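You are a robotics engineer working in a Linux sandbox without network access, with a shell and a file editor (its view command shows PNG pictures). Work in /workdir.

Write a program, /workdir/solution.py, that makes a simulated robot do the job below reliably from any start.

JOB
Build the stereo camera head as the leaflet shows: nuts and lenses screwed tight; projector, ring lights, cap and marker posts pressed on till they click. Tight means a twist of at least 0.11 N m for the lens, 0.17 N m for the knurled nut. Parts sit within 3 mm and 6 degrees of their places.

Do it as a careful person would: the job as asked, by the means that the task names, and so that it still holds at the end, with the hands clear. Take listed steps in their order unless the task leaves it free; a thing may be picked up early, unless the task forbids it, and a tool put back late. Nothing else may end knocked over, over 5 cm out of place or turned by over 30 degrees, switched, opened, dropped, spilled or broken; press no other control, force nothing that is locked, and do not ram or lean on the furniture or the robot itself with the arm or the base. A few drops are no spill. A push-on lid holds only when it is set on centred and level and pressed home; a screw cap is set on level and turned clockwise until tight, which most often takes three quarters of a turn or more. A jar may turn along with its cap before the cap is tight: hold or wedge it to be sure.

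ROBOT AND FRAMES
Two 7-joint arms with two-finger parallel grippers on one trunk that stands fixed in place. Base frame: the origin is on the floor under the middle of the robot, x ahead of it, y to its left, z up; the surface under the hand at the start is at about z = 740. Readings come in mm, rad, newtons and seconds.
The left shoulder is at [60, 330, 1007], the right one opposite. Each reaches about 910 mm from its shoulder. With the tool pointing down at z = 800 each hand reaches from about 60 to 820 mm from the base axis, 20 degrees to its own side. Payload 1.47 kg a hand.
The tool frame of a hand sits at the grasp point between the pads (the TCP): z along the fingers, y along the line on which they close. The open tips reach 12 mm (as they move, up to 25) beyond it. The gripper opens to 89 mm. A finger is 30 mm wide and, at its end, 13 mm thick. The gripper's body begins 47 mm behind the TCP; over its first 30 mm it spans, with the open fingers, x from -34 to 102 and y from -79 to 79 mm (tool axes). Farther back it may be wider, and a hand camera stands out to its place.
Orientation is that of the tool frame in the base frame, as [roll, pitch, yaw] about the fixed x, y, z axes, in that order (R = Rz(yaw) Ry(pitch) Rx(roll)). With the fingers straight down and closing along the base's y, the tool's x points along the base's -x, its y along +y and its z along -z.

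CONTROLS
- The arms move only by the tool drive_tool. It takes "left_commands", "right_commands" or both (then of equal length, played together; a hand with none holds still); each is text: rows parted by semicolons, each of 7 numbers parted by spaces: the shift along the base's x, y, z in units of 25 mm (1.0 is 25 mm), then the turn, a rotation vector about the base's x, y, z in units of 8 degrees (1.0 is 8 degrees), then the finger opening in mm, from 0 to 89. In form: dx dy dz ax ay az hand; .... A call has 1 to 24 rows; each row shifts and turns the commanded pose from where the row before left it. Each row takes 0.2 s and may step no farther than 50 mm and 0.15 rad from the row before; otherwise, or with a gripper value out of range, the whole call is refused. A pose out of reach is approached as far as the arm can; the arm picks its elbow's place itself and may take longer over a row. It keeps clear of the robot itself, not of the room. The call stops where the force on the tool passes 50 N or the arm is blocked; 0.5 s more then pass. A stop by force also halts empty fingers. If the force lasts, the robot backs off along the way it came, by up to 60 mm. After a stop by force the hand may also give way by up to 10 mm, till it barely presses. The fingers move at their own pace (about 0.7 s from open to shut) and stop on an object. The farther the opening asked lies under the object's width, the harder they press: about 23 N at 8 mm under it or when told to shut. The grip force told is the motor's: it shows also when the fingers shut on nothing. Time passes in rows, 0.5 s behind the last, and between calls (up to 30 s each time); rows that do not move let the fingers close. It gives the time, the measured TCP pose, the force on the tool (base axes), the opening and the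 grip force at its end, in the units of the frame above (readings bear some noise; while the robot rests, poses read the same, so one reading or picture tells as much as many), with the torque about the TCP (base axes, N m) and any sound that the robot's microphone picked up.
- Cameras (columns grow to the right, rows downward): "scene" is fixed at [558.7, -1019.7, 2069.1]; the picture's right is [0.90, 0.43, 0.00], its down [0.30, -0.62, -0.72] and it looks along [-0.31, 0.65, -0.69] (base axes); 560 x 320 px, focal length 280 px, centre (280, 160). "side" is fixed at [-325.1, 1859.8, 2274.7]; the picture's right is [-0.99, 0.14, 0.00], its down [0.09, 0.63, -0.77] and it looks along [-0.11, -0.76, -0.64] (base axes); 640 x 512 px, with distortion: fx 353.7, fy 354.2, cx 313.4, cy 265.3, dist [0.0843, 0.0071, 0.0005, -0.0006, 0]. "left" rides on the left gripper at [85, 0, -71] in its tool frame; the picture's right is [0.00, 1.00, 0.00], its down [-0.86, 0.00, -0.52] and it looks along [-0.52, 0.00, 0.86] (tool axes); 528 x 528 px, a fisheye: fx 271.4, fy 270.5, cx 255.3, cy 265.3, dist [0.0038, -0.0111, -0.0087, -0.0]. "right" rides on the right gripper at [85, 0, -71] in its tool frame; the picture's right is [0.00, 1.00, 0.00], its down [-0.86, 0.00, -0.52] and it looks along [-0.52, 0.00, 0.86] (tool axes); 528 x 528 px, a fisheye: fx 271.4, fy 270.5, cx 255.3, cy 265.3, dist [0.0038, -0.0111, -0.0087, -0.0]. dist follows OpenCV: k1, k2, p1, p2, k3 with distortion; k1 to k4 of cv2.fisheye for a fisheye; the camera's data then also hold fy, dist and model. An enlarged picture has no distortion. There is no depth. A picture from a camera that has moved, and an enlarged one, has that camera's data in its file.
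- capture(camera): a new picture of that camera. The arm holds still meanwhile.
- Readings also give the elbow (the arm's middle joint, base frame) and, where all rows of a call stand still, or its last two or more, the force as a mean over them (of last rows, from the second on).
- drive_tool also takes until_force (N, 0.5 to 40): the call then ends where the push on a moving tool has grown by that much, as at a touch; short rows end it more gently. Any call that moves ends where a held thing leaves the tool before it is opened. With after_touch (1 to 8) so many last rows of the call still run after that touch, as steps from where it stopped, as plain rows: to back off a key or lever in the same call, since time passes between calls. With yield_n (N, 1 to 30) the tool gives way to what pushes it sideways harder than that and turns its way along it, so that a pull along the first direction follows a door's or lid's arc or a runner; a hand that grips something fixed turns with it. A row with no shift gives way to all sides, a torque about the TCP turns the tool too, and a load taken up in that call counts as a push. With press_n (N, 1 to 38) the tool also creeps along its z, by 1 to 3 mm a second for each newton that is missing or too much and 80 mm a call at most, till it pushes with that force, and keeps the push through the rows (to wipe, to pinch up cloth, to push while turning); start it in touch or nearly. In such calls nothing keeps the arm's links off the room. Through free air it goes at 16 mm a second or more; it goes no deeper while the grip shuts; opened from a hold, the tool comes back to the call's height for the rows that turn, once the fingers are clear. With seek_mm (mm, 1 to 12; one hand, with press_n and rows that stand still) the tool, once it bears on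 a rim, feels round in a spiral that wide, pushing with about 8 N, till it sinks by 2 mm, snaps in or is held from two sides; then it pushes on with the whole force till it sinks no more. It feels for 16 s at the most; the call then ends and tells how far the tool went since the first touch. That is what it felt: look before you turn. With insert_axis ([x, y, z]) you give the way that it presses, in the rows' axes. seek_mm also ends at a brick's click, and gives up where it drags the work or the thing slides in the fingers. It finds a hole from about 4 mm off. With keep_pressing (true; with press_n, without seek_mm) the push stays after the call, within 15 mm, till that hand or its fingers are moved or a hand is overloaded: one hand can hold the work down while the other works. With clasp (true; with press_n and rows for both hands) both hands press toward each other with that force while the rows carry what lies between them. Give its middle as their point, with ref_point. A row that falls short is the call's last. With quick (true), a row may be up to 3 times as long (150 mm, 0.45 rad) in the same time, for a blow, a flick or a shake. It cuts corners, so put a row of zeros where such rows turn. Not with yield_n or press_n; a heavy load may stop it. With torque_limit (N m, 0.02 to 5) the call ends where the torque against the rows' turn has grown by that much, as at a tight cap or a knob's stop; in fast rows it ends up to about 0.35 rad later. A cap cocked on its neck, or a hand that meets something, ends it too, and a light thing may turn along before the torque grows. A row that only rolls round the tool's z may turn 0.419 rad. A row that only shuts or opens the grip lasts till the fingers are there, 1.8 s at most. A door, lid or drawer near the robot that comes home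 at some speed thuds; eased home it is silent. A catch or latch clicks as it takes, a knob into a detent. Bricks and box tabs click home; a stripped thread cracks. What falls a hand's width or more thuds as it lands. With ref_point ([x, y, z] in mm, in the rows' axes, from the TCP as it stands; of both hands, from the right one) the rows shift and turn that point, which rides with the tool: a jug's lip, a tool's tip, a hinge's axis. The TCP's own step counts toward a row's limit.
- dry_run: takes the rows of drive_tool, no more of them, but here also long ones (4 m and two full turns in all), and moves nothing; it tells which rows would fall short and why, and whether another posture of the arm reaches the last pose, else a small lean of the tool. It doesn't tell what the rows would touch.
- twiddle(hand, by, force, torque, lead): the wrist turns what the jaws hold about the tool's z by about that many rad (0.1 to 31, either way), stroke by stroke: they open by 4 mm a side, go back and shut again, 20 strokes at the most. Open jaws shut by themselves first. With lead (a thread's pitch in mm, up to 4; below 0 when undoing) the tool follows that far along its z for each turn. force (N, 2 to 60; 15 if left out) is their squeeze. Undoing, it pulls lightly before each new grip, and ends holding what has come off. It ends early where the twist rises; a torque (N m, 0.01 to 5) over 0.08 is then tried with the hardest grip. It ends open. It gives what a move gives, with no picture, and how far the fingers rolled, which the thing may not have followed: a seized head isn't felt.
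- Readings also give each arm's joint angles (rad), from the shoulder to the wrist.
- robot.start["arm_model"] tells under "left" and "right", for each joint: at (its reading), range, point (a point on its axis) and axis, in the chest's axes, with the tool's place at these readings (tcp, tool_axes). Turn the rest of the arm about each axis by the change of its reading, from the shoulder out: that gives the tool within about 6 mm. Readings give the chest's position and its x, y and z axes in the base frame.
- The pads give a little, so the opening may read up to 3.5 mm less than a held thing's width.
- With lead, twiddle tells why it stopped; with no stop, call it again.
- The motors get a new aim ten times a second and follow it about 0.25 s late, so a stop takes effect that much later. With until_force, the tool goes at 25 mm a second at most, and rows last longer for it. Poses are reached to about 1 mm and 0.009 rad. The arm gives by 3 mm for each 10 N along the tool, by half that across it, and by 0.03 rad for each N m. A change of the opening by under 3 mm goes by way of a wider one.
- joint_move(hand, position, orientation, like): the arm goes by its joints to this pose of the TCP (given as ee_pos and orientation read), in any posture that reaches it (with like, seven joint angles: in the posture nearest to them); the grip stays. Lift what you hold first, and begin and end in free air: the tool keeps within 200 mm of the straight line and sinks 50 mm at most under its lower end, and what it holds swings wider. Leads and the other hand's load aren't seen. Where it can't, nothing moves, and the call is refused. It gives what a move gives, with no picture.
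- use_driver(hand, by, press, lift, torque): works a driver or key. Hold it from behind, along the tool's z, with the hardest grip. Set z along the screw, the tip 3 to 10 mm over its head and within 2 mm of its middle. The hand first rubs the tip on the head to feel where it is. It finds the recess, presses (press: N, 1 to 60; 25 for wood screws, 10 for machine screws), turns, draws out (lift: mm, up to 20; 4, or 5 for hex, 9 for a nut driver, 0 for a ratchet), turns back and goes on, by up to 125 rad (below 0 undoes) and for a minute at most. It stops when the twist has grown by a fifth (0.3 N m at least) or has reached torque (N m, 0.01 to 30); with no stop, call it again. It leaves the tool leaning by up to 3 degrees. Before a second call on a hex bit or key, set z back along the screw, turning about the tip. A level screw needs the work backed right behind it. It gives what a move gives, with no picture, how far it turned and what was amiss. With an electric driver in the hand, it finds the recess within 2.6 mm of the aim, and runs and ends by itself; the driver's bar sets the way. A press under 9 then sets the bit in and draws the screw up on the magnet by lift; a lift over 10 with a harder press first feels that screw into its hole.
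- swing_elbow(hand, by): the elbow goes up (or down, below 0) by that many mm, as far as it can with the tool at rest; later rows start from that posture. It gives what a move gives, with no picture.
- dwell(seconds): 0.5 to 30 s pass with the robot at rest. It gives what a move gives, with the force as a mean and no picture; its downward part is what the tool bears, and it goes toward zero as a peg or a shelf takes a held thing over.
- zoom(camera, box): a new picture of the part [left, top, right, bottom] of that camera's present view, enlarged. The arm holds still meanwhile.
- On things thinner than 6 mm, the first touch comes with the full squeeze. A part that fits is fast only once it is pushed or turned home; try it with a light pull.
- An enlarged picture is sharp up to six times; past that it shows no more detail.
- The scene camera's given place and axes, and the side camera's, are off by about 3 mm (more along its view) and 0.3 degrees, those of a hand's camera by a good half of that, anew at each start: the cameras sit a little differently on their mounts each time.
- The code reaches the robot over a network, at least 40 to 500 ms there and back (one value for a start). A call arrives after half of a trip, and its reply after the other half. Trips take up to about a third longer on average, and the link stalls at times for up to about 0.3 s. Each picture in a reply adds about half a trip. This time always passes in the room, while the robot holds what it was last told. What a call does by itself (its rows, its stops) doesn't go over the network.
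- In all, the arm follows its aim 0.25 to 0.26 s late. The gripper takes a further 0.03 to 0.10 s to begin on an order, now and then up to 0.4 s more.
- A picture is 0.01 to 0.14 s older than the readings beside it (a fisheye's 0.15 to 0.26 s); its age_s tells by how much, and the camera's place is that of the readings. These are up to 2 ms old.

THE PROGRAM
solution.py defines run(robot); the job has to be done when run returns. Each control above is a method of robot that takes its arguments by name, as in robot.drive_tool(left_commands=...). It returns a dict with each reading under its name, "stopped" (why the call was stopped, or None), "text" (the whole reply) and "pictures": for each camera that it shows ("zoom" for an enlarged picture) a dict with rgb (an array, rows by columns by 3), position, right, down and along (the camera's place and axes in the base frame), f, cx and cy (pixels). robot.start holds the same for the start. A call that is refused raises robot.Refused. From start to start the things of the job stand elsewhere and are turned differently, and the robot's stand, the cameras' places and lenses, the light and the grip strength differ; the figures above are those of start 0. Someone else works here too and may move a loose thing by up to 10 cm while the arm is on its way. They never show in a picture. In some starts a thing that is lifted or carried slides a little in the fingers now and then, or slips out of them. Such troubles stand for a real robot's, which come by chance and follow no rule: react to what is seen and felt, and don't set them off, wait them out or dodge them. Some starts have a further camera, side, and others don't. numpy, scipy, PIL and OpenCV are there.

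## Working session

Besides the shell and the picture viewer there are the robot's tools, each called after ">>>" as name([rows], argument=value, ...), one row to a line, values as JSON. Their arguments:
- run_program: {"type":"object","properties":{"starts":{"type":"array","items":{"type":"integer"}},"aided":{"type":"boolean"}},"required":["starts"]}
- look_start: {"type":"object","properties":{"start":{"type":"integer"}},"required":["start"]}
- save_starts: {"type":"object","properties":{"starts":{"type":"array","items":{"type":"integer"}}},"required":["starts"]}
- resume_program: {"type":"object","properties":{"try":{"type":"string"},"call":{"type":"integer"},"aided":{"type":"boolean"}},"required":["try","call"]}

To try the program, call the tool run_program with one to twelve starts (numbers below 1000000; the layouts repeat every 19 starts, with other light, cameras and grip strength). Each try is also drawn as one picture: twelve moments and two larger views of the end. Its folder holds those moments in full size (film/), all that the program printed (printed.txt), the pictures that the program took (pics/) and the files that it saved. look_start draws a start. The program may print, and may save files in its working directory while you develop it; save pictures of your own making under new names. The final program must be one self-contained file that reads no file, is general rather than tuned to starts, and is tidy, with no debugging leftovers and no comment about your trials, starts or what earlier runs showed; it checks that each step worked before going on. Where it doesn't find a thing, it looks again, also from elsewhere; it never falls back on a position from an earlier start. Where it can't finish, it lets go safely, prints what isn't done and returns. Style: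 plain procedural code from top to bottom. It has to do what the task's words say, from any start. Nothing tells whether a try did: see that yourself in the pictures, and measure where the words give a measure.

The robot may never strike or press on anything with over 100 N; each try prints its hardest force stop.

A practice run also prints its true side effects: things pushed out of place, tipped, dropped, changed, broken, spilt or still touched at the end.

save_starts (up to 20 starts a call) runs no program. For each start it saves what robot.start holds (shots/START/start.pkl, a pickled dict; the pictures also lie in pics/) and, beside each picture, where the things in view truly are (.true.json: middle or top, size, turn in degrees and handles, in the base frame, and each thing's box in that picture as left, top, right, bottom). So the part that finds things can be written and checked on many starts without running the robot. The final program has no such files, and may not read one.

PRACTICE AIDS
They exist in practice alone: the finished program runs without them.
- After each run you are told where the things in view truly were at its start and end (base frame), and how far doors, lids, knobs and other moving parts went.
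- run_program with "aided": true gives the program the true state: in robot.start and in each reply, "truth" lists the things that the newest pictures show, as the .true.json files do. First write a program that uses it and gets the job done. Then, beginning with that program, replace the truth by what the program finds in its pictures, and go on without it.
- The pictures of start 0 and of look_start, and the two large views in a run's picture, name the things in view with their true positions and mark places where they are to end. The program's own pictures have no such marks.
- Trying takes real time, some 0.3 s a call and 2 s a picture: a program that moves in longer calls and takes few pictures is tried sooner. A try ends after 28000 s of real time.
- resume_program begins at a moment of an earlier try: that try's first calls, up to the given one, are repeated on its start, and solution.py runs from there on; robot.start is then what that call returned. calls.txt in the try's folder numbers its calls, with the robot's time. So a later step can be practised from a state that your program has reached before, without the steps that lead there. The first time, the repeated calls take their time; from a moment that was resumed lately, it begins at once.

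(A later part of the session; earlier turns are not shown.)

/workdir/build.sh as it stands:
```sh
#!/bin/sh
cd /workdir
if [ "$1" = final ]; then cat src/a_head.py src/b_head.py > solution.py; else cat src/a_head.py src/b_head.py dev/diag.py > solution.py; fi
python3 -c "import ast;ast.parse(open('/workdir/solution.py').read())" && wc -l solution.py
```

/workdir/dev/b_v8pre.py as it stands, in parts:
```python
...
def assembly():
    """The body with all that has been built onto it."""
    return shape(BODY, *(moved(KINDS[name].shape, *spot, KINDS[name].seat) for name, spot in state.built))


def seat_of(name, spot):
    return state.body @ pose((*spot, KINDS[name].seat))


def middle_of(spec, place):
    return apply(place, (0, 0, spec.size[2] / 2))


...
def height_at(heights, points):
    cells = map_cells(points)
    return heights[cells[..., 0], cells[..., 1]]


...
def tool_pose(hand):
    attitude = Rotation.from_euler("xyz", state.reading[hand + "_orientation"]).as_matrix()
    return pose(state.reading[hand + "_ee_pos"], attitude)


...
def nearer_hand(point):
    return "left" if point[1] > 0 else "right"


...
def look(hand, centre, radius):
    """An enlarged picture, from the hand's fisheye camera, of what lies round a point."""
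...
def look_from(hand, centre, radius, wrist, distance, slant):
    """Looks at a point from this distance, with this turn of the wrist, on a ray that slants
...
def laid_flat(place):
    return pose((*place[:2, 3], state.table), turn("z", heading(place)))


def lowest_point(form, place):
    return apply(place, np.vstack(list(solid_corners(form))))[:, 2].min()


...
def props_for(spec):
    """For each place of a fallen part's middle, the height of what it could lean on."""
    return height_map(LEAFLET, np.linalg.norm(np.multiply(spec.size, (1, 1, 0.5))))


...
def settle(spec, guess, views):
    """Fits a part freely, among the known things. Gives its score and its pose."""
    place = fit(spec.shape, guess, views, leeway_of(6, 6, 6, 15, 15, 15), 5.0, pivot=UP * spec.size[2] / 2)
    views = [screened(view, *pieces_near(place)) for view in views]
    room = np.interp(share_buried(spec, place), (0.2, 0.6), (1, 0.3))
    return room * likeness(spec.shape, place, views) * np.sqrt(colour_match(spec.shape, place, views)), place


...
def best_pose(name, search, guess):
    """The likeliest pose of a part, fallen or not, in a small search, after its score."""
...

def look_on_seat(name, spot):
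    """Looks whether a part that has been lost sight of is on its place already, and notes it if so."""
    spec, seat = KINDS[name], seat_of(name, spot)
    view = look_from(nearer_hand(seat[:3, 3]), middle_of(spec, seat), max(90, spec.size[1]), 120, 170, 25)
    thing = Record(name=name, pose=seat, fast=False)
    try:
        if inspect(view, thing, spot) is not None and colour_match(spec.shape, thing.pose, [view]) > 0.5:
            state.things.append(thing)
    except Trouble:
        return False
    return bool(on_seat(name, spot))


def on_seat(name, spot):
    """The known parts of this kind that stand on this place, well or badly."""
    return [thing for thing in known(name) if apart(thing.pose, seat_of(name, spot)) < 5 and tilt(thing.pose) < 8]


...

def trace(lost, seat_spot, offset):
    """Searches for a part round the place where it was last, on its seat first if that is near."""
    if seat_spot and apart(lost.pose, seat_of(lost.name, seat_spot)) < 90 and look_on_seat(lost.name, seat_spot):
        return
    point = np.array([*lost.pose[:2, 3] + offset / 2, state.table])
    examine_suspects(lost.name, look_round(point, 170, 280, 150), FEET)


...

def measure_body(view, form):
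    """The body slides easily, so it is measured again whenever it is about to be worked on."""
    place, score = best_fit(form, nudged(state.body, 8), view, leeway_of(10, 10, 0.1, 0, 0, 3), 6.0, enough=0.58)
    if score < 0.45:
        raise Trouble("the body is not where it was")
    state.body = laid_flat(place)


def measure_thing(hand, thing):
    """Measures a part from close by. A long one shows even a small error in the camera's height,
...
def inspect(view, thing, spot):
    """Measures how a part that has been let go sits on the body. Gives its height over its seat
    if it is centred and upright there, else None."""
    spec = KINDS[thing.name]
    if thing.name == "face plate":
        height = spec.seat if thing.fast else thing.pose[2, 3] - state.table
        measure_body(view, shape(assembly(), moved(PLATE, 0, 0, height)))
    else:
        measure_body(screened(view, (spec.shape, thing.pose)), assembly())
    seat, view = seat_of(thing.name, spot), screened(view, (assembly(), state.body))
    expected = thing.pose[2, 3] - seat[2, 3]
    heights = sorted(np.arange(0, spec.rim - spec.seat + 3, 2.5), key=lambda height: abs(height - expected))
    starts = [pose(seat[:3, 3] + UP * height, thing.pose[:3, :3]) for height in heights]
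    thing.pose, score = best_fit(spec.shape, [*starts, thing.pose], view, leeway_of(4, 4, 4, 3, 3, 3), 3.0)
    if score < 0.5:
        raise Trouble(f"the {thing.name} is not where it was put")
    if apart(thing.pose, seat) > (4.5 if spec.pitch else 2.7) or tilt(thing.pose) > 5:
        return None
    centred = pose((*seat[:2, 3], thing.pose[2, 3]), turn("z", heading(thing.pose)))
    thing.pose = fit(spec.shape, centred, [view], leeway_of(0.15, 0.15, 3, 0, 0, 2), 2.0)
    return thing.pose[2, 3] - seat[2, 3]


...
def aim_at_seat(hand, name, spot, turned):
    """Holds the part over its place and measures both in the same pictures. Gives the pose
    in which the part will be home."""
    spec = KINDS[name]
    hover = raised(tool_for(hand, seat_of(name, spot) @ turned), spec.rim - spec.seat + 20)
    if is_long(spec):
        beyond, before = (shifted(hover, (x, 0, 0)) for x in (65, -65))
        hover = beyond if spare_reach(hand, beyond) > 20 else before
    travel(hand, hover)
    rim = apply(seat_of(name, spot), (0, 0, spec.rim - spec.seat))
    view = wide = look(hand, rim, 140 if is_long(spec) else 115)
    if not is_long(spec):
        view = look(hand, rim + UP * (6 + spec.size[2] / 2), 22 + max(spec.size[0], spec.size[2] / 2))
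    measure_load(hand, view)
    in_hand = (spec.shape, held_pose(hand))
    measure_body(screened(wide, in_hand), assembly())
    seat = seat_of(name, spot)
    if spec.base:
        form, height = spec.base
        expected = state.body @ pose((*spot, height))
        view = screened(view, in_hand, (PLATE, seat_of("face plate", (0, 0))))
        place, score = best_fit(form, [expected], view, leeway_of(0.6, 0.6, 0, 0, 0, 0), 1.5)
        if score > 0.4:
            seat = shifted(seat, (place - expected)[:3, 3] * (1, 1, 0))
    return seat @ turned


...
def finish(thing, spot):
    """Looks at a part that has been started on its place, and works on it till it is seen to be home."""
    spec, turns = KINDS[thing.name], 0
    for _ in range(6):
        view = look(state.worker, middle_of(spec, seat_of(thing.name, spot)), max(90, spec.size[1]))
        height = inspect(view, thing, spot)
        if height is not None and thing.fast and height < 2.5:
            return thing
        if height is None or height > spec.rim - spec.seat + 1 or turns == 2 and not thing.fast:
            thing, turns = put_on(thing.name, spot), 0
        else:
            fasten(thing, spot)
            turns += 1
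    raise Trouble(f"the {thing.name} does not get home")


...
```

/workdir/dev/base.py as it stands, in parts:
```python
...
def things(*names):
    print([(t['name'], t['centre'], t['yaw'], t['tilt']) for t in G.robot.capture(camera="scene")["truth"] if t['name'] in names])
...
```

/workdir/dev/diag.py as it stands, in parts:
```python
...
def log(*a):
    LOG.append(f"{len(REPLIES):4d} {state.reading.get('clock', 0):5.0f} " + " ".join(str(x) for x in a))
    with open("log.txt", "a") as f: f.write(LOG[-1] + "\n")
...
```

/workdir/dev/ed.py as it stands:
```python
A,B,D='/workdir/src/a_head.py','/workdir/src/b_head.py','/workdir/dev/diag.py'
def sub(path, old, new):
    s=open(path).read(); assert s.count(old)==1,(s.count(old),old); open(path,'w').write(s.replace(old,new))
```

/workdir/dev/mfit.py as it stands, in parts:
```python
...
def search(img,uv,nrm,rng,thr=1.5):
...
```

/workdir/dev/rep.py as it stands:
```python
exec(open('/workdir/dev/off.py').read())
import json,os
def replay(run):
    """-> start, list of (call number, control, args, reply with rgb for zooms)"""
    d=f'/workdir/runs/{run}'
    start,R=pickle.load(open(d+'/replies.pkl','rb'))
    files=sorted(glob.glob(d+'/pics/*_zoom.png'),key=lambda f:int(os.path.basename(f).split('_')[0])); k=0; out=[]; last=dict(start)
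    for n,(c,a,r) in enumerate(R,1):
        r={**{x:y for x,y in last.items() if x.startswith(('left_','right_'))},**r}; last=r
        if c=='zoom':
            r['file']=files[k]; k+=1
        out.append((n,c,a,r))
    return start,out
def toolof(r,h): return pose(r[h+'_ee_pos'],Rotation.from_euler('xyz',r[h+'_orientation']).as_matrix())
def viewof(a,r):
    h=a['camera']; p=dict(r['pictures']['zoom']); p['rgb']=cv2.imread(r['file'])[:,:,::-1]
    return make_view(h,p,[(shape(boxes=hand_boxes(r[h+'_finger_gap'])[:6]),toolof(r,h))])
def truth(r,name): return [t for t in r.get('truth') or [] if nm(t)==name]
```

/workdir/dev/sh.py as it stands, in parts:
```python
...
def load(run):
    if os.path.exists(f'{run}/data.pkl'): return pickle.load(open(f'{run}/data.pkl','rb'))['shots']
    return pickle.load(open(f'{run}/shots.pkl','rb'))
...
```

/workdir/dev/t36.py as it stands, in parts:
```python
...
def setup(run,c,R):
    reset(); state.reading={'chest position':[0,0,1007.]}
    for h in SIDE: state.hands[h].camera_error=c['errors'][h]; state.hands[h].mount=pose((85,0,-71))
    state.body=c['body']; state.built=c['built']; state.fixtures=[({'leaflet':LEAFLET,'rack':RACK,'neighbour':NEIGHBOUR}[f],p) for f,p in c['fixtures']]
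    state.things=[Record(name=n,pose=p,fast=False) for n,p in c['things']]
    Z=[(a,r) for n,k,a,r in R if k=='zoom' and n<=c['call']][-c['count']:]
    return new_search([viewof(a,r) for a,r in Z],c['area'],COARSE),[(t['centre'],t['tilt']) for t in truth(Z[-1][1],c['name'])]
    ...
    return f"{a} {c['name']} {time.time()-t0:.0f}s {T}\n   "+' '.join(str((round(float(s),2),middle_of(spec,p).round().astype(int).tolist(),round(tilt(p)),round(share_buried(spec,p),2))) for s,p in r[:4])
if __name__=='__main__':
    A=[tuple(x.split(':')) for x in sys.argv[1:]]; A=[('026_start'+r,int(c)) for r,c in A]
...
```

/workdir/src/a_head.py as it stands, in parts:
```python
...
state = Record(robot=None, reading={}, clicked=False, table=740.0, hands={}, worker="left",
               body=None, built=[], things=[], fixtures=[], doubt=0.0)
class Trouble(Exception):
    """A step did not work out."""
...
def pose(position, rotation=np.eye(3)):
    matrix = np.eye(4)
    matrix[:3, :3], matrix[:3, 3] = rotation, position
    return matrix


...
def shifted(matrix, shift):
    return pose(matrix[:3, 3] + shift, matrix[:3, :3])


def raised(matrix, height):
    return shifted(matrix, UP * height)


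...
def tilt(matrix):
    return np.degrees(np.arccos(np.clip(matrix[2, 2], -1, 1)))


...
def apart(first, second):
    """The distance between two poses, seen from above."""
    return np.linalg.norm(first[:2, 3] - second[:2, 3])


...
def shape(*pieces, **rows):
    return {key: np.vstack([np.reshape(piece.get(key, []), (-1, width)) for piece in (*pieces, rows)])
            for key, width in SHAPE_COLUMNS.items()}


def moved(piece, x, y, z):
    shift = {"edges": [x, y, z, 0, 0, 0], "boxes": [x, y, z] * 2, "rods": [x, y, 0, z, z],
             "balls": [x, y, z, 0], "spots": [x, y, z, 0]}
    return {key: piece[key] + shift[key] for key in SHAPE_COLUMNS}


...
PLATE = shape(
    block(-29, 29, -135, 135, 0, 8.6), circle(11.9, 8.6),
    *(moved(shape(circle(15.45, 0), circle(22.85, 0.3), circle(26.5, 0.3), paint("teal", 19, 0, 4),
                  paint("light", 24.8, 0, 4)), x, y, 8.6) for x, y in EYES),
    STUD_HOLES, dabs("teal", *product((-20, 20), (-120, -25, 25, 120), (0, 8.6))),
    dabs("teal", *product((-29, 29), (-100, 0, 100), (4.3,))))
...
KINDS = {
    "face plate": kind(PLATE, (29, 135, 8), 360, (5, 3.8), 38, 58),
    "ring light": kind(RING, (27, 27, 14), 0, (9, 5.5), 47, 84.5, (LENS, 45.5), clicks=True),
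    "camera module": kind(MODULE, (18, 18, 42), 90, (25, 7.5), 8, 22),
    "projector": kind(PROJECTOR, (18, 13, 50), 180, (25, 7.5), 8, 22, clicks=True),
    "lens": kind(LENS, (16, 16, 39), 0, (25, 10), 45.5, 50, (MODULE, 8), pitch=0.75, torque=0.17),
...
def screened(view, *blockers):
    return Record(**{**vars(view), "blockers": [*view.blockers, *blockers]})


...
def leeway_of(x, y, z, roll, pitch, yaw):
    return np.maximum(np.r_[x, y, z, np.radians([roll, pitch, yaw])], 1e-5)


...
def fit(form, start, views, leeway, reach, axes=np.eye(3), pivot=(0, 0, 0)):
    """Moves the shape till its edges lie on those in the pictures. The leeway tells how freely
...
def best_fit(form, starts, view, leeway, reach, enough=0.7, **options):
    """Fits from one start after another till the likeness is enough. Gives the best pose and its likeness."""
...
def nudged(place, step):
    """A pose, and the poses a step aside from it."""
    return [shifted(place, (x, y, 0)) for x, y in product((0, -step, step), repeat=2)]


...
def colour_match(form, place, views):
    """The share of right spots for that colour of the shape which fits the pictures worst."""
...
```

```bash
cd /workdir; python3 - <<'E'
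exec(open('/workdir/dev/ed.py').read())
sub(B, '''def measure_body(view, form):
    """The body slides easily, so it is measured again whenever it is about to be worked on."""
    place, score = best_fit(form, nudged(state.body, 8), view, leeway_of(10, 10, 0.1, 0, 0, 3), 6.0, enough=0.58)
    if score < 0.45:
        raise Trouble("the body is not where it was")
    state.body = laid_flat(place)
''', '''def measure_body(view, form):
    """The body slides easily, so it is measured again whenever it is about to be worked on. Gives its
    pose as this picture shows it, which includes the error in the camera's height."""
    place, score = best_fit(form, nudged(state.body, 8), view, leeway_of(10, 10, 2, 0, 0, 3), 6.0, enough=0.58)
    if score < 0.45:
        raise Trouble("the body is not where it was")
    state.body = laid_flat(place)
    return place
''')
sub(B, '''        measure_body(view, shape(assembly(), moved(PLATE, 0, 0, height)))
    else:
        measure_body(screened(view, (spec.shape, thing.pose)), assembly())
    seat, view = seat_of(thing.name, spot), screened(view, (assembly(), state.body))
''', '''        body = laid_flat(measure_body(view, shape(assembly(), moved(PLATE, 0, 0, height))))
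    else:
        body = measure_body(screened(view, (spec.shape, thing.pose)), assembly())
    seat, view = body @ pose((*spot, spec.seat)), screened(view, (assembly(), body))
''')
sub(B, '''    measure_body(screened(wide, in_hand), assembly())
    seat = seat_of(name, spot)
    if spec.base:
        form, height = spec.base
        expected = state.body @ pose((*spot, height))
        view = screened(view, in_hand, (PLATE, seat_of("face plate", (0, 0))))
''', '''    body = measure_body(screened(wide, in_hand), assembly())
    seat = seat_of(name, spot)
    if spec.base:
        form, height = spec.base
        expected = body @ pose((*spot, height))
        view = screened(view, in_hand, (PLATE, raised(body, KINDS["face plate"].seat)))
''')
sub(B, '''def look_on_seat(name, spot):
    """Looks whether a part that has been lost sight of is on its place already, and notes it if so."""
    spec, seat = KINDS[name], seat_of(name, spot)
    view = look_from(nearer_hand(seat[:3, 3]), middle_of(spec, seat), max(90, spec.size[1]), 120, 170, 25)
    thing = Record(name=name, pose=seat, fast=False)
    try:
        if inspect(view, thing, spot) is not None and colour_match(spec.shape, thing.pose, [view]) > 0.5:
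            state.things.append(thing)
    except Trouble:
        return False
    return bool(on_seat(name, spot))
''', '''def seat_view(name, spot, offset=0):
    """A picture of a part's place: from where the working hand is if that is close by, else from
    a side that the offset chooses."""
    centre, radius = middle_of(KINDS[name], seat_of(name, spot)), max(90, KINDS[name].size[1])
    if np.linalg.norm(tool_pose(state.worker)[:3, 3] - centre) < 120:
        return look(state.worker, centre, radius)
    return look_from(nearer_hand(centre), centre, radius, 125 + offset, 170, 25)


def look_on_seat(name, spot, offset):
    """Looks whether a part that has been lost sight of is on its place already, and notes it if so."""
    thing, view = Record(name=name, pose=seat_of(name, spot), fast=False), seat_view(name, spot, offset)
    try:
        height = inspect(view, thing, spot)
    except Trouble:
        return False
    if height is None or colour_match(KINDS[name].shape, thing.pose, [screened(view, (assembly(), state.body))]) < 0.35:
        return False
    state.things.append(thing)
    return True
''')
sub(B, '''    if seat_spot and apart(lost.pose, seat_of(lost.name, seat_spot)) < 90 and look_on_seat(lost.name, seat_spot):
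        return
''', '''    if spot and apart(lost.pose, seat_of(lost.name, spot)) < 90 and look_on_seat(lost.name, spot, offset):
        return
''')
sub(B, '''def trace(lost, seat_spot, offset):''', '''def trace(lost, spot, offset):''')
sub(B, '''        view = look(state.worker, middle_of(spec, seat_of(thing.name, spot)), max(90, spec.size[1]))
        height = inspect(view, thing, spot)
''', '''        height = inspect(seat_view(thing.name, spot), thing, spot)
''')
E
awk 'length>120' src/*.py
cat > solution.py <<'E'
import numpy as np
def show(tag, r):
    print(tag, r.get("clock"), r.get("left_ee_pos"), r.get("left_contact_force"), r.get("left_finger_gap"), r.get("stopped"), r.get("heard"),
          [(t["name"][:6], t["centre"], t["tilt"]) for t in r.get("truth") or [] if t["name"] in ("marker post", "knurled nut") and t["centre"][1] < 200])
def run(robot):
    show("start", robot.start)
    show("c", robot.capture(camera="left"))
    for i in range(12):
        show(i, robot.drive_tool(left_commands="0 0 0.32 0 0 0 19.8"))
        show("c", robot.capture(camera="left"))
E
```

```text
(no output)
```

>>> resume_program(try="032_start311", call=145, aided=true)

```text
start 311: the program ran to its end; ended at 292 s after 25 calls; force stops 0; side effects: none; picture: runs/033_start311/film.png
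truly, at the start (base frame, mm): face plate middle [662.0, -9.0, 744.0], turned 69.0 degrees; camera module middle [453.0, 308.0, 761.0], turned 152.0 degrees; camera module middle [383.0, -56.0, 761.0], turned 110.0 degrees; dot projector middle [387.0, 261.0, 765.0], turned -161.0 degrees; diffuser cap middle [597.0, -195.0, 746.0], turned 148.0 degrees; lens middle [372.0, 431.0, 759.0], turned -176.0 degrees; ring light middle [683.0, 261.0, 747.0], turned 116.0 degrees; knurled nut middle [526.0, 363.0, 748.0], turned 58.0 degrees; lens middle [394.0, -251.0, 759.0], turned -98.0 degrees; ring light middle [392.0, -145.0, 747.0], turned 111.0 degrees; knurled nut middle [401.0, 104.0, 748.0], turned -63.0 degrees; marker post middle [360.0, 150.0, 789.0], turned 90.0 degrees; marker post middle [360.0, 90.0, 789.0], turned 90.0 degrees; marker post middle [360.0, 30.0, 789.0], turned 90.0 degrees; stereo head body middle [495.0, 90.0, 767.0], turned -90.0 degrees; leaflet middle [867.0, 53.0, 873.0], turned -94.0 degrees
truly, at the end (base frame, mm): face plate middle [648.0, -4.0, 744.0], turned 69.0 degrees; camera module middle [495.0, 154.0, 769.0], turned 90.0 degrees; camera module middle [495.0, 26.0, 769.0], turned 90.0 degrees; dot projector middle [495.0, 90.0, 774.0], turned -90.0 degrees; diffuser cap middle [597.0, -195.0, 746.0], turned 148.0 degrees; lens middle [372.0, 431.0, 759.0], turned -176.0 degrees; ring light middle [683.0, 261.0, 747.0], turned 116.0 degrees; knurled nut middle [526.0, 363.0, 748.0], turned 58.0 degrees; lens middle [394.0, -251.0, 759.0], turned -98.0 degrees; ring light middle [392.0, -145.0, 747.0], turned 111.0 degrees; knurled nut middle [387.0, 231.0, 748.0], turned 45.0 degrees; marker post middle [360.0, 150.0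, 789.0], turned 90.0 degrees; marker post middle [360.0, 90.0, 789.0], turned 90.0 degrees; marker post middle [360.0, 30.0, 789.0], turned 90.0 degrees; stereo head body middle [495.0, 90.0, 767.0], turned -90.0 degrees; red plug middle [345.0, -418.0, 747.0], turned 0.0 degrees
9.0], 0), ('marker', [360.0, 90.0, 789.0], 0), ('marker', [360.0, 30.0, 789.0], 0)]
5 282.5 [400.9, 104.1, 816.6] [-0.5, 1.1, -0.6] 24.8 None None [('knurle', [400.0, 104.0, 796.0], 1), ('marker', [360.0, 150.0, 789.0], 0), ('marker', [360.0, 90.0, 789.0], 0), ('marker', [360.0, 30.0, 789.0], 0)]
c None None None None None None [('knurle', [400.0, 104.0, 797.0], 1), ('marker', [360.0, 150.0, 789.0], 0), ('marker', [360.0, 90.0, 789.0], 0), ('marker', [360.0, 30.0, 789.0], 0)]
6 284.4 [400.9, 103.6, 824.3] [0.0, 0.1, 0.1] 19.5 None None [('marker', [360.0, 150.0, 789.0], 0), ('marker', [360.0, 90.0, 789.0], 0), ('marker', [360.0, 30.0, 789.0], 0)]
c None None None None None None [('marker', [360.0, 150.0, 789.0], 0), ('marker', [360.0, 90.0, 789.0], 0), ('marker', [360.0, 30.0, 789.0], 0)]
7 285.8 [400.8, 103.8, 824.6] [-0.1, 0.4, 0.8] 19.5 stopped in row 1 (left hand): the held thing left the tool; the commanded pose is now the measured one None [('marker', [360.0, 150.0, 789.0], 0), ('marker', [360.0, 90.0, 789.0], 0), ('marker', [360.0, 30.0, 789.0], 0)]
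c None None None None None None [('marker', [360.0, 150.0, 789.0], 0), ('marker', [360.0, 90.0, 789.0], 0), ('marker', [360.0, 30.0, 789.0], 0)]
8 287.3 [401.3, 104.3, 832.8] [0.4, 0.3, -0.6] 19.5 None None [('marker', [360.0, 150.0, 789.0], 0), ('marker', [360.0, 90.0, 789.0], 0), ('marker', [360.0, 30.0, 789.0], 0)]
c None None None None None None [('marker', [360.0, 150.0, 789.0], 0), ('marker', [360.0, 90.0, 789.0], 0), ('marker', [360.0, 30.0, 789.0], 0)]
9 288.8 [402.2, 106.0, 840.9] [0.5, -0.3, 0.0] 19.5 None None [('marker', [360.0, 150.0, 789.0], 0), ('marker', [360.0, 90.0, 789.0], 0), ('marker', [360.0, 30.0, 789.0], 0)]
c None None None None None None [('marker', [360.0, 150.0, 789.0], 0), ('marker', [360.0, 90.0, 789.0], 0), ('marker', [360.0, 30.0, 789.0], 0)]
10 290.2 [401.6, 104.8, 849.0] [0.1, 0.1, 0.4] 19.5 None None [('marker', [360.0, 150.0, 789.0], 0), ('marker', [360.0, 90.0, 789.0], 0), ('marker', [360.0, 30.0, 789.0], 0)]
c None None None None None None [('marker', [360.0, 150.0, 789.0], 0), ('marker', [360.0, 90.0, 789.0], 0), ('marker', [360.0, 30.0, 789.0], 0)]
11 291.6 [400.9, 103.5, 856.4] [0.3, -0.9, -0.2] 19.5 None None [('marker', [360.0, 150.0, 789.0], 0), ('marker', [360.0, 90.0, 789.0], 0), ('marker', [360.0, 30.0, 789.0], 0)]
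c None None None None None None [('marker', [360.0, 150.0, 789.0], 0), ('marker', [360.0, 90.0, 789.0], 0), ('marker', [360.0, 30.0, 789.0], 0)]
```

```bash
cd /workdir; cat > dev/fault.py <<'E'

_inspect, _SEEN = inspect, set()
def inspect(view, thing, spot):
    key = (thing.name, spot, thing.fast)
    if key not in _SEEN and (thing.name, spot, not thing.fast) not in _SEEN and (spot[1] <= 0 or thing.fast):
        _SEEN.add(key)
        raise Trouble("injected fault")
    return _inspect(view, thing, spot)
E
./build.sh; cat dev/fault.py >> solution.py
```

```text
1852 solution.py
```

>>> run_program(starts=[309,306], aided=true)

```text
start 309: the program ran to its end; ended at 1603 s after 936 calls; force stops 0; side effects: none; picture: runs/034_start309/film.png
truly, at the start (base frame, mm): face plate middle [622.0, 176.0, 744.0], turned -96.0 degrees; camera module middle [700.0, 354.0, 761.0], turned -113.0 degrees; camera module middle [347.0, -288.0, 761.0], turned 155.0 degrees; dot projector middle [451.0, 379.0, 765.0], turned -25.0 degrees; diffuser cap middle [485.0, -110.0, 746.0], turned 131.0 degrees; lens middle [394.0, 215.0, 759.0], turned -153.0 degrees; ring light middle [403.0, 301.0, 747.0], turned 55.0 degrees; knurled nut middle [469.0, 302.0, 748.0], turned 180.0 degrees; lens middle [409.0, -145.0, 759.0], turned 107.0 degrees; ring light middle [566.0, -110.0, 747.0], turned -156.0 degrees; knurled nut middle [446.0, -201.0, 748.0], turned -148.0 degrees; marker post middle [360.0, 150.0, 789.0], turned 90.0 degrees; marker post middle [360.0, 90.0, 789.0], turned 90.0 degrees; marker post middle [360.0, 30.0, 789.0], turned 90.0 degrees; stereo head body middle [495.0, 90.0, 767.0], turned -90.0 degrees; leaflet middle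 [849.0, -10.0, 873.0], turned -82.0 degrees
truly, at the end (base frame, mm): face plate middle [489.0, 89.0, 782.0], turned -88.0 degrees; camera module middle [487.0, 154.0, 769.0], turned -177.0 degrees; dot projector middle [488.0, 90.0, 773.0], turned -88.0 degrees; diffuser cap middle [488.0, 90.0, 795.0], turned 163.0 degrees; lens middle [487.0, 154.0, 805.0], turned 118.0 degrees; ring light middle [487.0, 153.0, 794.0], turned 38.0 degrees; knurled nut middle [493.0, 210.0, 795.0], turned 136.0 degrees; lens middle [490.0, 26.0, 805.0], turned 124.0 degrees; ring light middle [491.0, 25.0, 794.0], turned -139.0 degrees; knurled nut middle [500.0, -30.0, 795.0], turned -154.0 degrees; marker post middle [436.0, 189.0, 789.0], turned 91.0 degrees; marker post middle [442.0, -21.0, 789.0], turned 92.0 degrees; marker post middle [539.0, 61.0, 789.0], turned 107.0 degrees; red plug middle [345.0, -418.0, 747.0], turned 0.0 degrees; white plug middle [434.0, -465.0, 746.0], turned 0.0 degrees; yellow plug middle [522.0, -408.0, 746.0], turned 0.0 degrees
Trying again: injected fault.
Trying again: the camera module slipped out of the fingers.
Trying again: injected fault.
Trying again: injected fault.
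Trying again: injected fault.
Trying again: injected fault.
Trying again: injected fault.
Trying again: injected fault.
Trying again: the lens slipped out of the fingers.
Trying again: injected fault.
Trying again: injected fault.
Trying again: injected fault.
Trying again: injected fault.
Trying again: injected fault.
Trying again: injected fault.
Trying again: injected fault.
The stereo camera head is built.

start 306: the program ran to its end; ended at 1669 s after 929 calls; force stops 0; side effects: none; picture: runs/034_start306/film.png
truly, at the start (base frame, mm): face plate middle [617.0, -70.0, 744.0], turned 92.0 degrees; camera module middle [362.0, 140.0, 761.0], turned -52.0 degrees; camera module middle [458.0, -305.0, 761.0], turned 78.0 degrees; dot projector middle [643.0, 110.0, 765.0], turned 36.0 degrees; diffuser cap middle [364.0, -420.0, 746.0], turned 129.0 degrees; lens middle [439.0, 184.0, 759.0], turned -12.0 degrees; ring light middle [705.0, 193.0, 747.0], turned -118.0 degrees; knurled nut middle [447.0, 118.0, 748.0], turned 156.0 degrees; lens middle [535.0, -321.0, 759.0], turned -46.0 degrees; ring light middle [657.0, -268.0, 747.0], turned 152.0 degrees; knurled nut middle [656.0, -368.0, 748.0], turned 141.0 degrees; marker post middle [360.0, -50.0, 789.0], turned 90.0 degrees; marker post middle [360.0, -110.0, 789.0], turned 90.0 degrees; marker post middle [360.0, -170.0, 789.0], turned 90.0 degrees; stereo head body middle [495.0, -110.0, 767.0], turned -90.0 degrees
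truly, at the end (base frame, mm): face plate middle [488.0, -107.0, 782.0], turned -88.0 degrees; camera module middle [485.0, -44.0, 769.0], turned -86.0 degrees; camera module middle [490.0, -172.0, 769.0], turned 94.0 degrees; dot projector middle [488.0, -108.0, 773.0], turned 92.0 degrees; diffuser cap middle [488.0, -108.0, 795.0], turned 176.0 degrees; lens middle [485.0, -44.0, 805.0], turned -23.0 degrees; ring light middle [486.0, -43.0, 794.0], turned -146.0 degrees; knurled nut middle [491.0, 13.0, 795.0], turned 115.0 degrees; lens middle [490.0, -172.0, 805.0], turned -13.0 degrees; ring light middle [491.0, -171.0, 794.0], turned 169.0 degrees; knurled nut middle [500.0, -227.0, 795.0], turned 87.0 degrees; marker post middle [434.0, -10.0, 789.0], turned 91.0 degrees; marker post middle [442.0, -220.0, 789.0], turned 61.0 degrees; marker post middle [539.0, -136.0, 789.0], turned 92.0 degrees; stereo head body middle [488.0, -108.0, 767.0], turned -88.0 degrees; red plug middle [345.0, -618.0, 747.0], turned 0.0 degrees
Trying again: injected fault.
Trying again: injected fault.
Trying again: injected fault.
Trying again: injected fault.
Trying again: the nut slipped out of the fingers.
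Trying again: the nut is not where it was.
Trying again: injected fault.
Trying again: injected fault.
Trying again: injected fault.
Trying again: injected fault.
Trying again: injected fault.
Trying again: injected fault.
Trying again: injected fault.
Trying again: injected fault.
Trying again: injected fault.
Trying again: injected fault.
The stereo camera head is built.
```

```bash
cd /workdir; for s in 309 306; do grep "on seat\|examined\|pushed False\|tight False\|entered False\|slipped\|not where" runs/034_start$s/log.txt | sed -e 's/np.float64//g' | cut -c1-150 | awk '{printf "%s | ", $0} END {print ""}' | sed -e 's/  */ /g'; echo; done; python3 - <<'E'
import glob,re,numpy as np
for tag in ('body','thing','load','inspect'):
    S=[]
    for f in sorted(glob.glob('/workdir/runs/034_*/log.txt')):
        S+=[float(m.group(1)) for l in open(f) for m in [re.search(rf'   {tag} (0\.\d+)',l)] if m]
    print(tag,len(S),np.sort(S)[:12],np.median(S))
H={}
for f in sorted(glob.glob('/workdir/runs/034_*/log.txt')):
    last=None
    for l in open(f):
        if ' == ' in l:
            if last is not None: H.setdefault(step,[]).append(last)
            step=l.split('== ')[1].split(' (')[0]; last=None
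        m=re.search(r'inspect \S+ height (-?[\d.]+)',l)
        if m: last=float(m.group(1))
for k,v in H.items(): print(k,np.sort(v))
E
```

```text
 73 152 on seat? True | 100 187 !! back off the camera module slipped out of the fingers score 0.87 [([700.0, 354.0, 761.0], 0), ([349.0, -286.0, 761.0], 0)] | 120 225 examined camera module 0.56 [ 348.5 -285.3 761. ] tilt 0 true-est [ 0.5 -0.7 -0. ] yaw 159.0 tilt 0 cpu 7 | 156 290 on seat? True | 213 379 on seat? True | 263 448 on seat? True | 316 520 examined nut 0.25 [361.4 152.2 836.5] tilt 118 true-est [107.6 149.8 -88.5] yaw 180.0 tilt 0 cpu 12 | 319 540 on seat? True | 418 768 examined nut 0.3 [385. 131.6 755.4] tilt 100 true-est [112. 79.4 39.6] yaw 136.0 tilt 0 cpu 11 | 420 784 on seat? True | 473 876 on seat? True | 509 955 !! back off the lens slipped out of the fingers score 0.82 [([397.0, 211.0, 759.0], 0), ([492.0, 26.0, 805.0], 0)] | 532 1004 examined lens 0.69 [395.7 210.2 759.5] tilt 0 true-est [ 1.3 0.8 -0.5] yaw -155.0 tilt 0 cpu 17 | 591 1128 on seat? True | 645 1212 on seat? True | 699 1287 on seat? True | 752 1358 on seat? True | 

 69 154 on seat? True | 120 228 on seat? True | 172 321 on seat? True | 222 400 on seat? True | 247 433 !! back off the nut slipped out of the fingers score 0.67 [([447.0, 118.0, 748.0], 0), ([656.0, -368.0, 748.0], 0)] | 267 470 examined nut 0.75 [ 656.5 -368.5 748.5] tilt 0 true-est [-0.5 0.5 -0.5] yaw 154.0 tilt 0 cpu 6 | 271 484 !! back off the nut is not where it was score 0.0 [([447.0, 118.0, 748.0], 0), ([722.0, -385.0, 748.0], 0)] | 296 526 examined nut 0.8 [ 722.7 -384.7 748.5] tilt 0 true-est [-0.7 -0.3 -0.5] yaw 154.0 tilt 0 cpu 0 | 344 606 examined nut 0.3 [ 386.1 -177.7 752.2] tilt 104 true-est [113.9 -51.3 48.8] yaw 113.0 tilt 0 cpu 12 | 346 622 on seat? True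 | 443 858 examined nut 0.28 [ 385.5 -143.7 749.2] tilt 104 true-est [114.5 -84.3 45.8] yaw 87.0 tilt 0 cpu 18 | 446 885 on seat? True | 498 976 on seat? True | 582 1156 on seat? True | 640 1250 on seat? True | 690 1323 on seat? True | 743 1400 on seat? True | 

body 110 [0.66 0.68 0.68 0.7  0.7  0.7  0.71 0.71 0.71 0.72 0.72 0.72] 0.78
thing 127 [0.59 0.61 0.63 0.65 0.65 0.66 0.66 0.66 0.67 0.67 0.68 0.68] 0.79
load 28 [0.71 0.71 0.71 0.72 0.72 0.73 0.73 0.74 0.74 0.74 0.75 0.75] 0.75
inspect 82 [0.67 0.68 0.68 0.69 0.7  0.7  0.7  0.71 0.71 0.71 0.71 0.71] 0.77
projector [0.9 0.9]
camera module [-0.2 -0.1  0.1  0.6]
face plate [-0.6  0.3]
nut [-0.5  0.   0.5  0.9]
lens [-0.3 -0.3  0.4  0.8]
cap [0.2 0.3]
ring light [-0.9 -0.9 -0.8 -0.3]
marker post [0.6 0.7 0.9 1.3]
```

```bash
cd /workdir; export OMP_NUM_THREADS=1 OPENBLAS_NUM_THREADS=1; cat dev/t52.py; timeout 300 python3 dev/t52.py 034_start309:120 034_start309:532 032_start311:468 032_start311:219
```

```text
exec(open('/workdir/dev/t36.py').read().split('def job')[0])
ims=[]
for arg in sys.argv[1:]:
    run,call=arg.split(':'); call=int(call)
    start,R=replay(run); C=pickle.load(open(f'/workdir/runs/{run}/cases.pkl','rb'))
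    c=[c for c in C if c['call']==call][0]
    S,T=setup(run,c,R); spec=KINDS[c['name']]
    s,p=best_pose(c['name'],S,pose((np.mean(c['area'][:2]),np.mean(c['area'][2:]),740)))
    V=[screened(v,*pieces_near(p)) for v in S.views]
    print(call,T,round(s,2),middle_of(spec,p),round(tilt(p)),p[:3,2],'like',[round(float(likeness(spec.shape,p,[v])),2) for v in V],'col',colour_match(spec.shape,p,V),'bur',share_buried(spec,p),'low',lowest_point(spec.shape,p))
    for v in V: ims.append(draw(v,[(spec.shape,p)],1))
tile(ims,'/workdir/v/a.png',3,500)
120 [([700.0, 354.0, 761.0], 0), ([349.0, -286.0, 761.0], 0)] 0.56 [ 348.47 -285.31  761.  ] 0 [-0. -0.  1.] like [0.27, 0.7, 0.68] col 0.76813626 bur 0.0 low 740.2499997404086
532 [([397.0, 211.0, 759.0], 0), ([492.0, 26.0, 805.0], 0)] 0.69 [395.69 210.17 759.5 ] 0 [0. 0. 1.] like [0.36, 0.77, 0.8] col 0.95787054 bur 0.0 low 739.9999999077799
468 [] 0.53 [357.98 398.41 757.49] 86 [-0.41 -0.91  0.07] like [0.59, 0.53, 0.48] col 0.88915414 bur 0.0 low 740.621194223822
219 [] 0.61 [429.67  38.81 753.77] 91 [ 0.85  0.53 -0.01] like [0.71, 0.59, 0.43] col 0.96249604 bur 0.0 low 741.2537195157328
```

View /workdir/v/a.png

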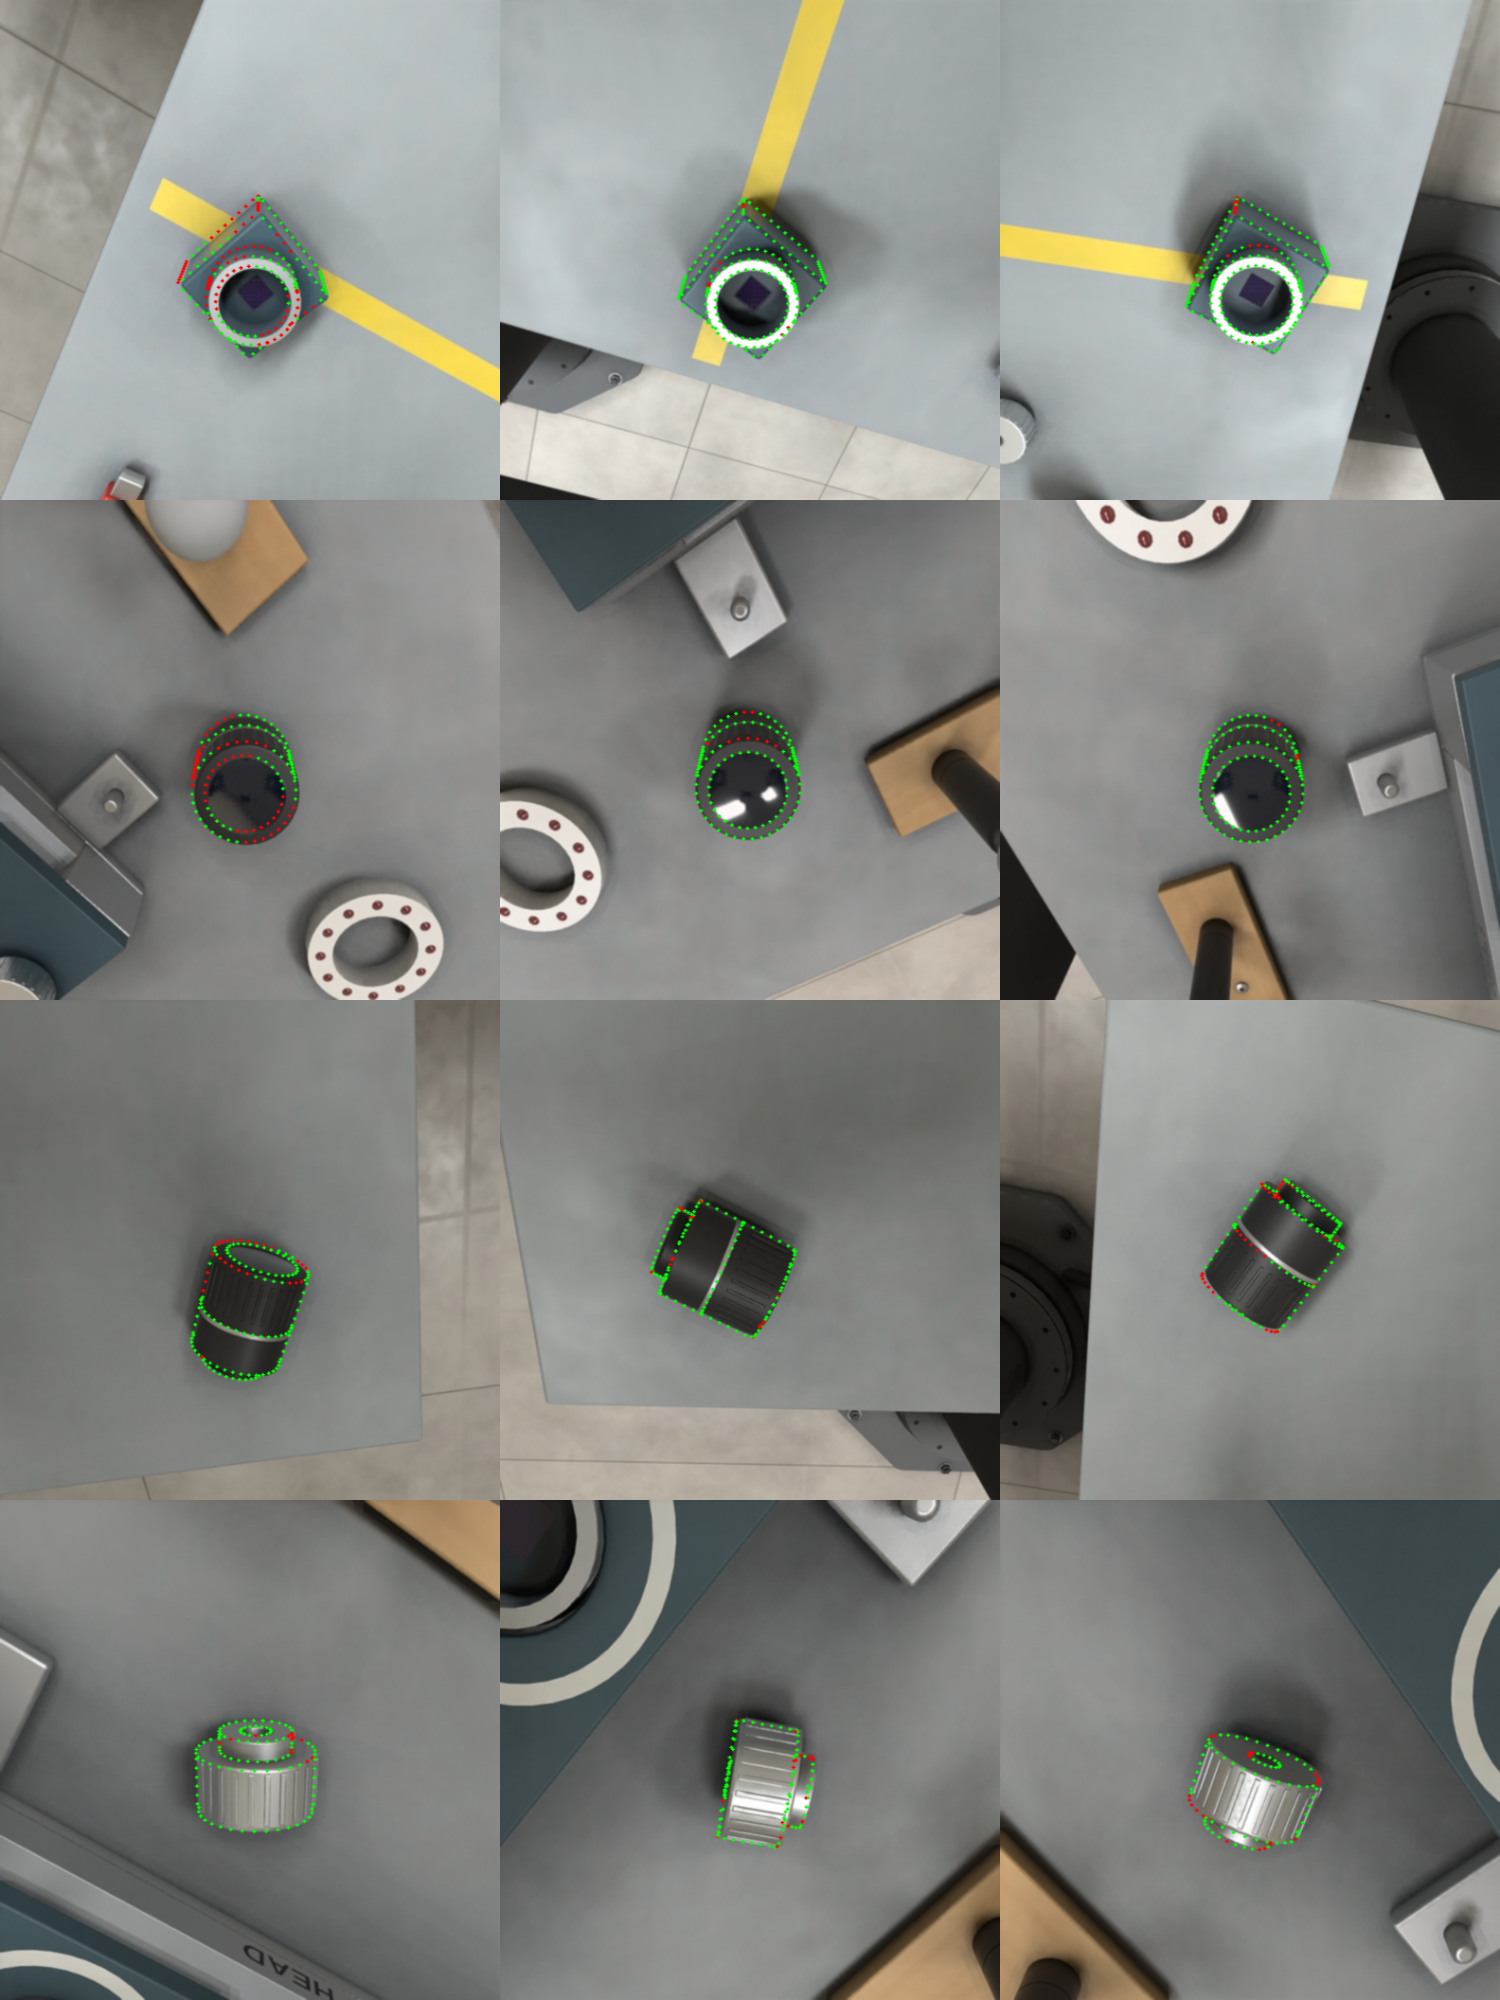

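```bash
cd /workdir; export OMP_NUM_THREADS=1 OPENBLAS_NUM_THREADS=1; sed -n 1,14p dev/t36.py; cat > dev/t60.py <<'E'
exec(open('/workdir/dev/t36.py').read().split('def job')[0])
import multiprocessing as mp
def aligned(view, form, place):
    miss = fit(form, place, [view], leeway_of(1, 1, 1, 0, 0, 0), 2.5)[:3, 3] - place[:3, 3]
    return Record(**{**vars(view), "mount": shifted(view.mount, -miss)})
def job(run):
    start,R=replay(run); out=[]
    for c in pickle.load(open(f'/workdir/runs/{run}/cases.pkl','rb')):
        if c['area'][1]-c['area'][0]>50: continue
        try: S,T=setup(run,c,R)
        except Exception as e: continue
        spec=KINDS[c['name']]
        s,p=best_pose(c['name'],S,pose((np.mean(c['area'][:2]),np.mean(c['area'][2:]),740)))
        s2,p2=settle(spec,p,[aligned(v,spec.shape,p) for v in S.views])
        d=min([np.linalg.norm(np.subtract(t,middle_of(spec,p))) for t,_ in T],default=-1)
        rest=lowest_point(spec.shape, p) < height_at(props_for(spec), middle_of(spec, p)) + 10
        print(run,c['call'],c['name'],round(float(s),2),round(float(s2),2),'d',round(d,1),'tilt',round(tilt(p)),rest,flush=True)
if __name__=='__main__':
    runs=[os.path.basename(os.path.dirname(f)) for f in sorted(glob.glob('/workdir/runs/03[0124]_*/cases.pkl'))+sorted(glob.glob('/workdir/runs/02[89]_*/cases.pkl'))]
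    with mp.Pool(2) as P: P.map(job,runs,1)
E
timeout 570 python3 dev/t60.py > dev/t60.out; sort -k5 -n dev/t60.out | sed -e 's/camera module/module/; s/marker post/post/; s/ring light/ring/; s/face plate/plate/' | sort -k5 -n | awk '{printf "%s:%s %s %s>%s d%s t%s %s\n", substr($1,1,3) substr($1,10),$2,$3,$4,$5,$7,$9,substr($10,1,1)}' | column -c 200
```

```text
exec(open('/workdir/dev/rep.py').read())
import multiprocessing as mp
def setup(run,c,R):
    reset(); state.reading={'chest position':[0,0,1007.]}
    for h in SIDE: state.hands[h].camera_error=c['errors'][h]; state.hands[h].mount=pose((85,0,-71))
    state.body=c['body']; state.built=c['built']; state.fixtures=[({'leaflet':LEAFLET,'rack':RACK,'neighbour':NEIGHBOUR}[f],p) for f,p in c['fixtures']]
    state.things=[Record(name=n,pose=p,fast=False) for n,p in c['things']]
    Z=[(a,r) for n,k,a,r in R if k=='zoom' and n<=c['call']][-c['count']:]
    return new_search([viewof(a,r) for a,r in Z],c['area'],COARSE),[(t['centre'],t['tilt']) for t in truth(Z[-1][1],c['name'])]
def job(a):
    run,call=a
    start,R=replay(run); c=[c for c in pickle.load(open(f'/workdir/runs/{run}/cases.pkl','rb')) if c['call']==call][0]
    S,T=setup(run,c,R); t0=time.time(); r=hunt(c['name'],S,c['feet']); spec=KINDS[c['name']]
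    return f"{a} {c['name']} {time.time()-t0:.0f}s {T}\n   "+' '.join(str((round(float(s),2),middle_of(spec,p).round().astype(int).tolist(),round(tilt(p)),round(share_buried(spec,p),2))) for s,p in r[:4])bash: column: command not found
```

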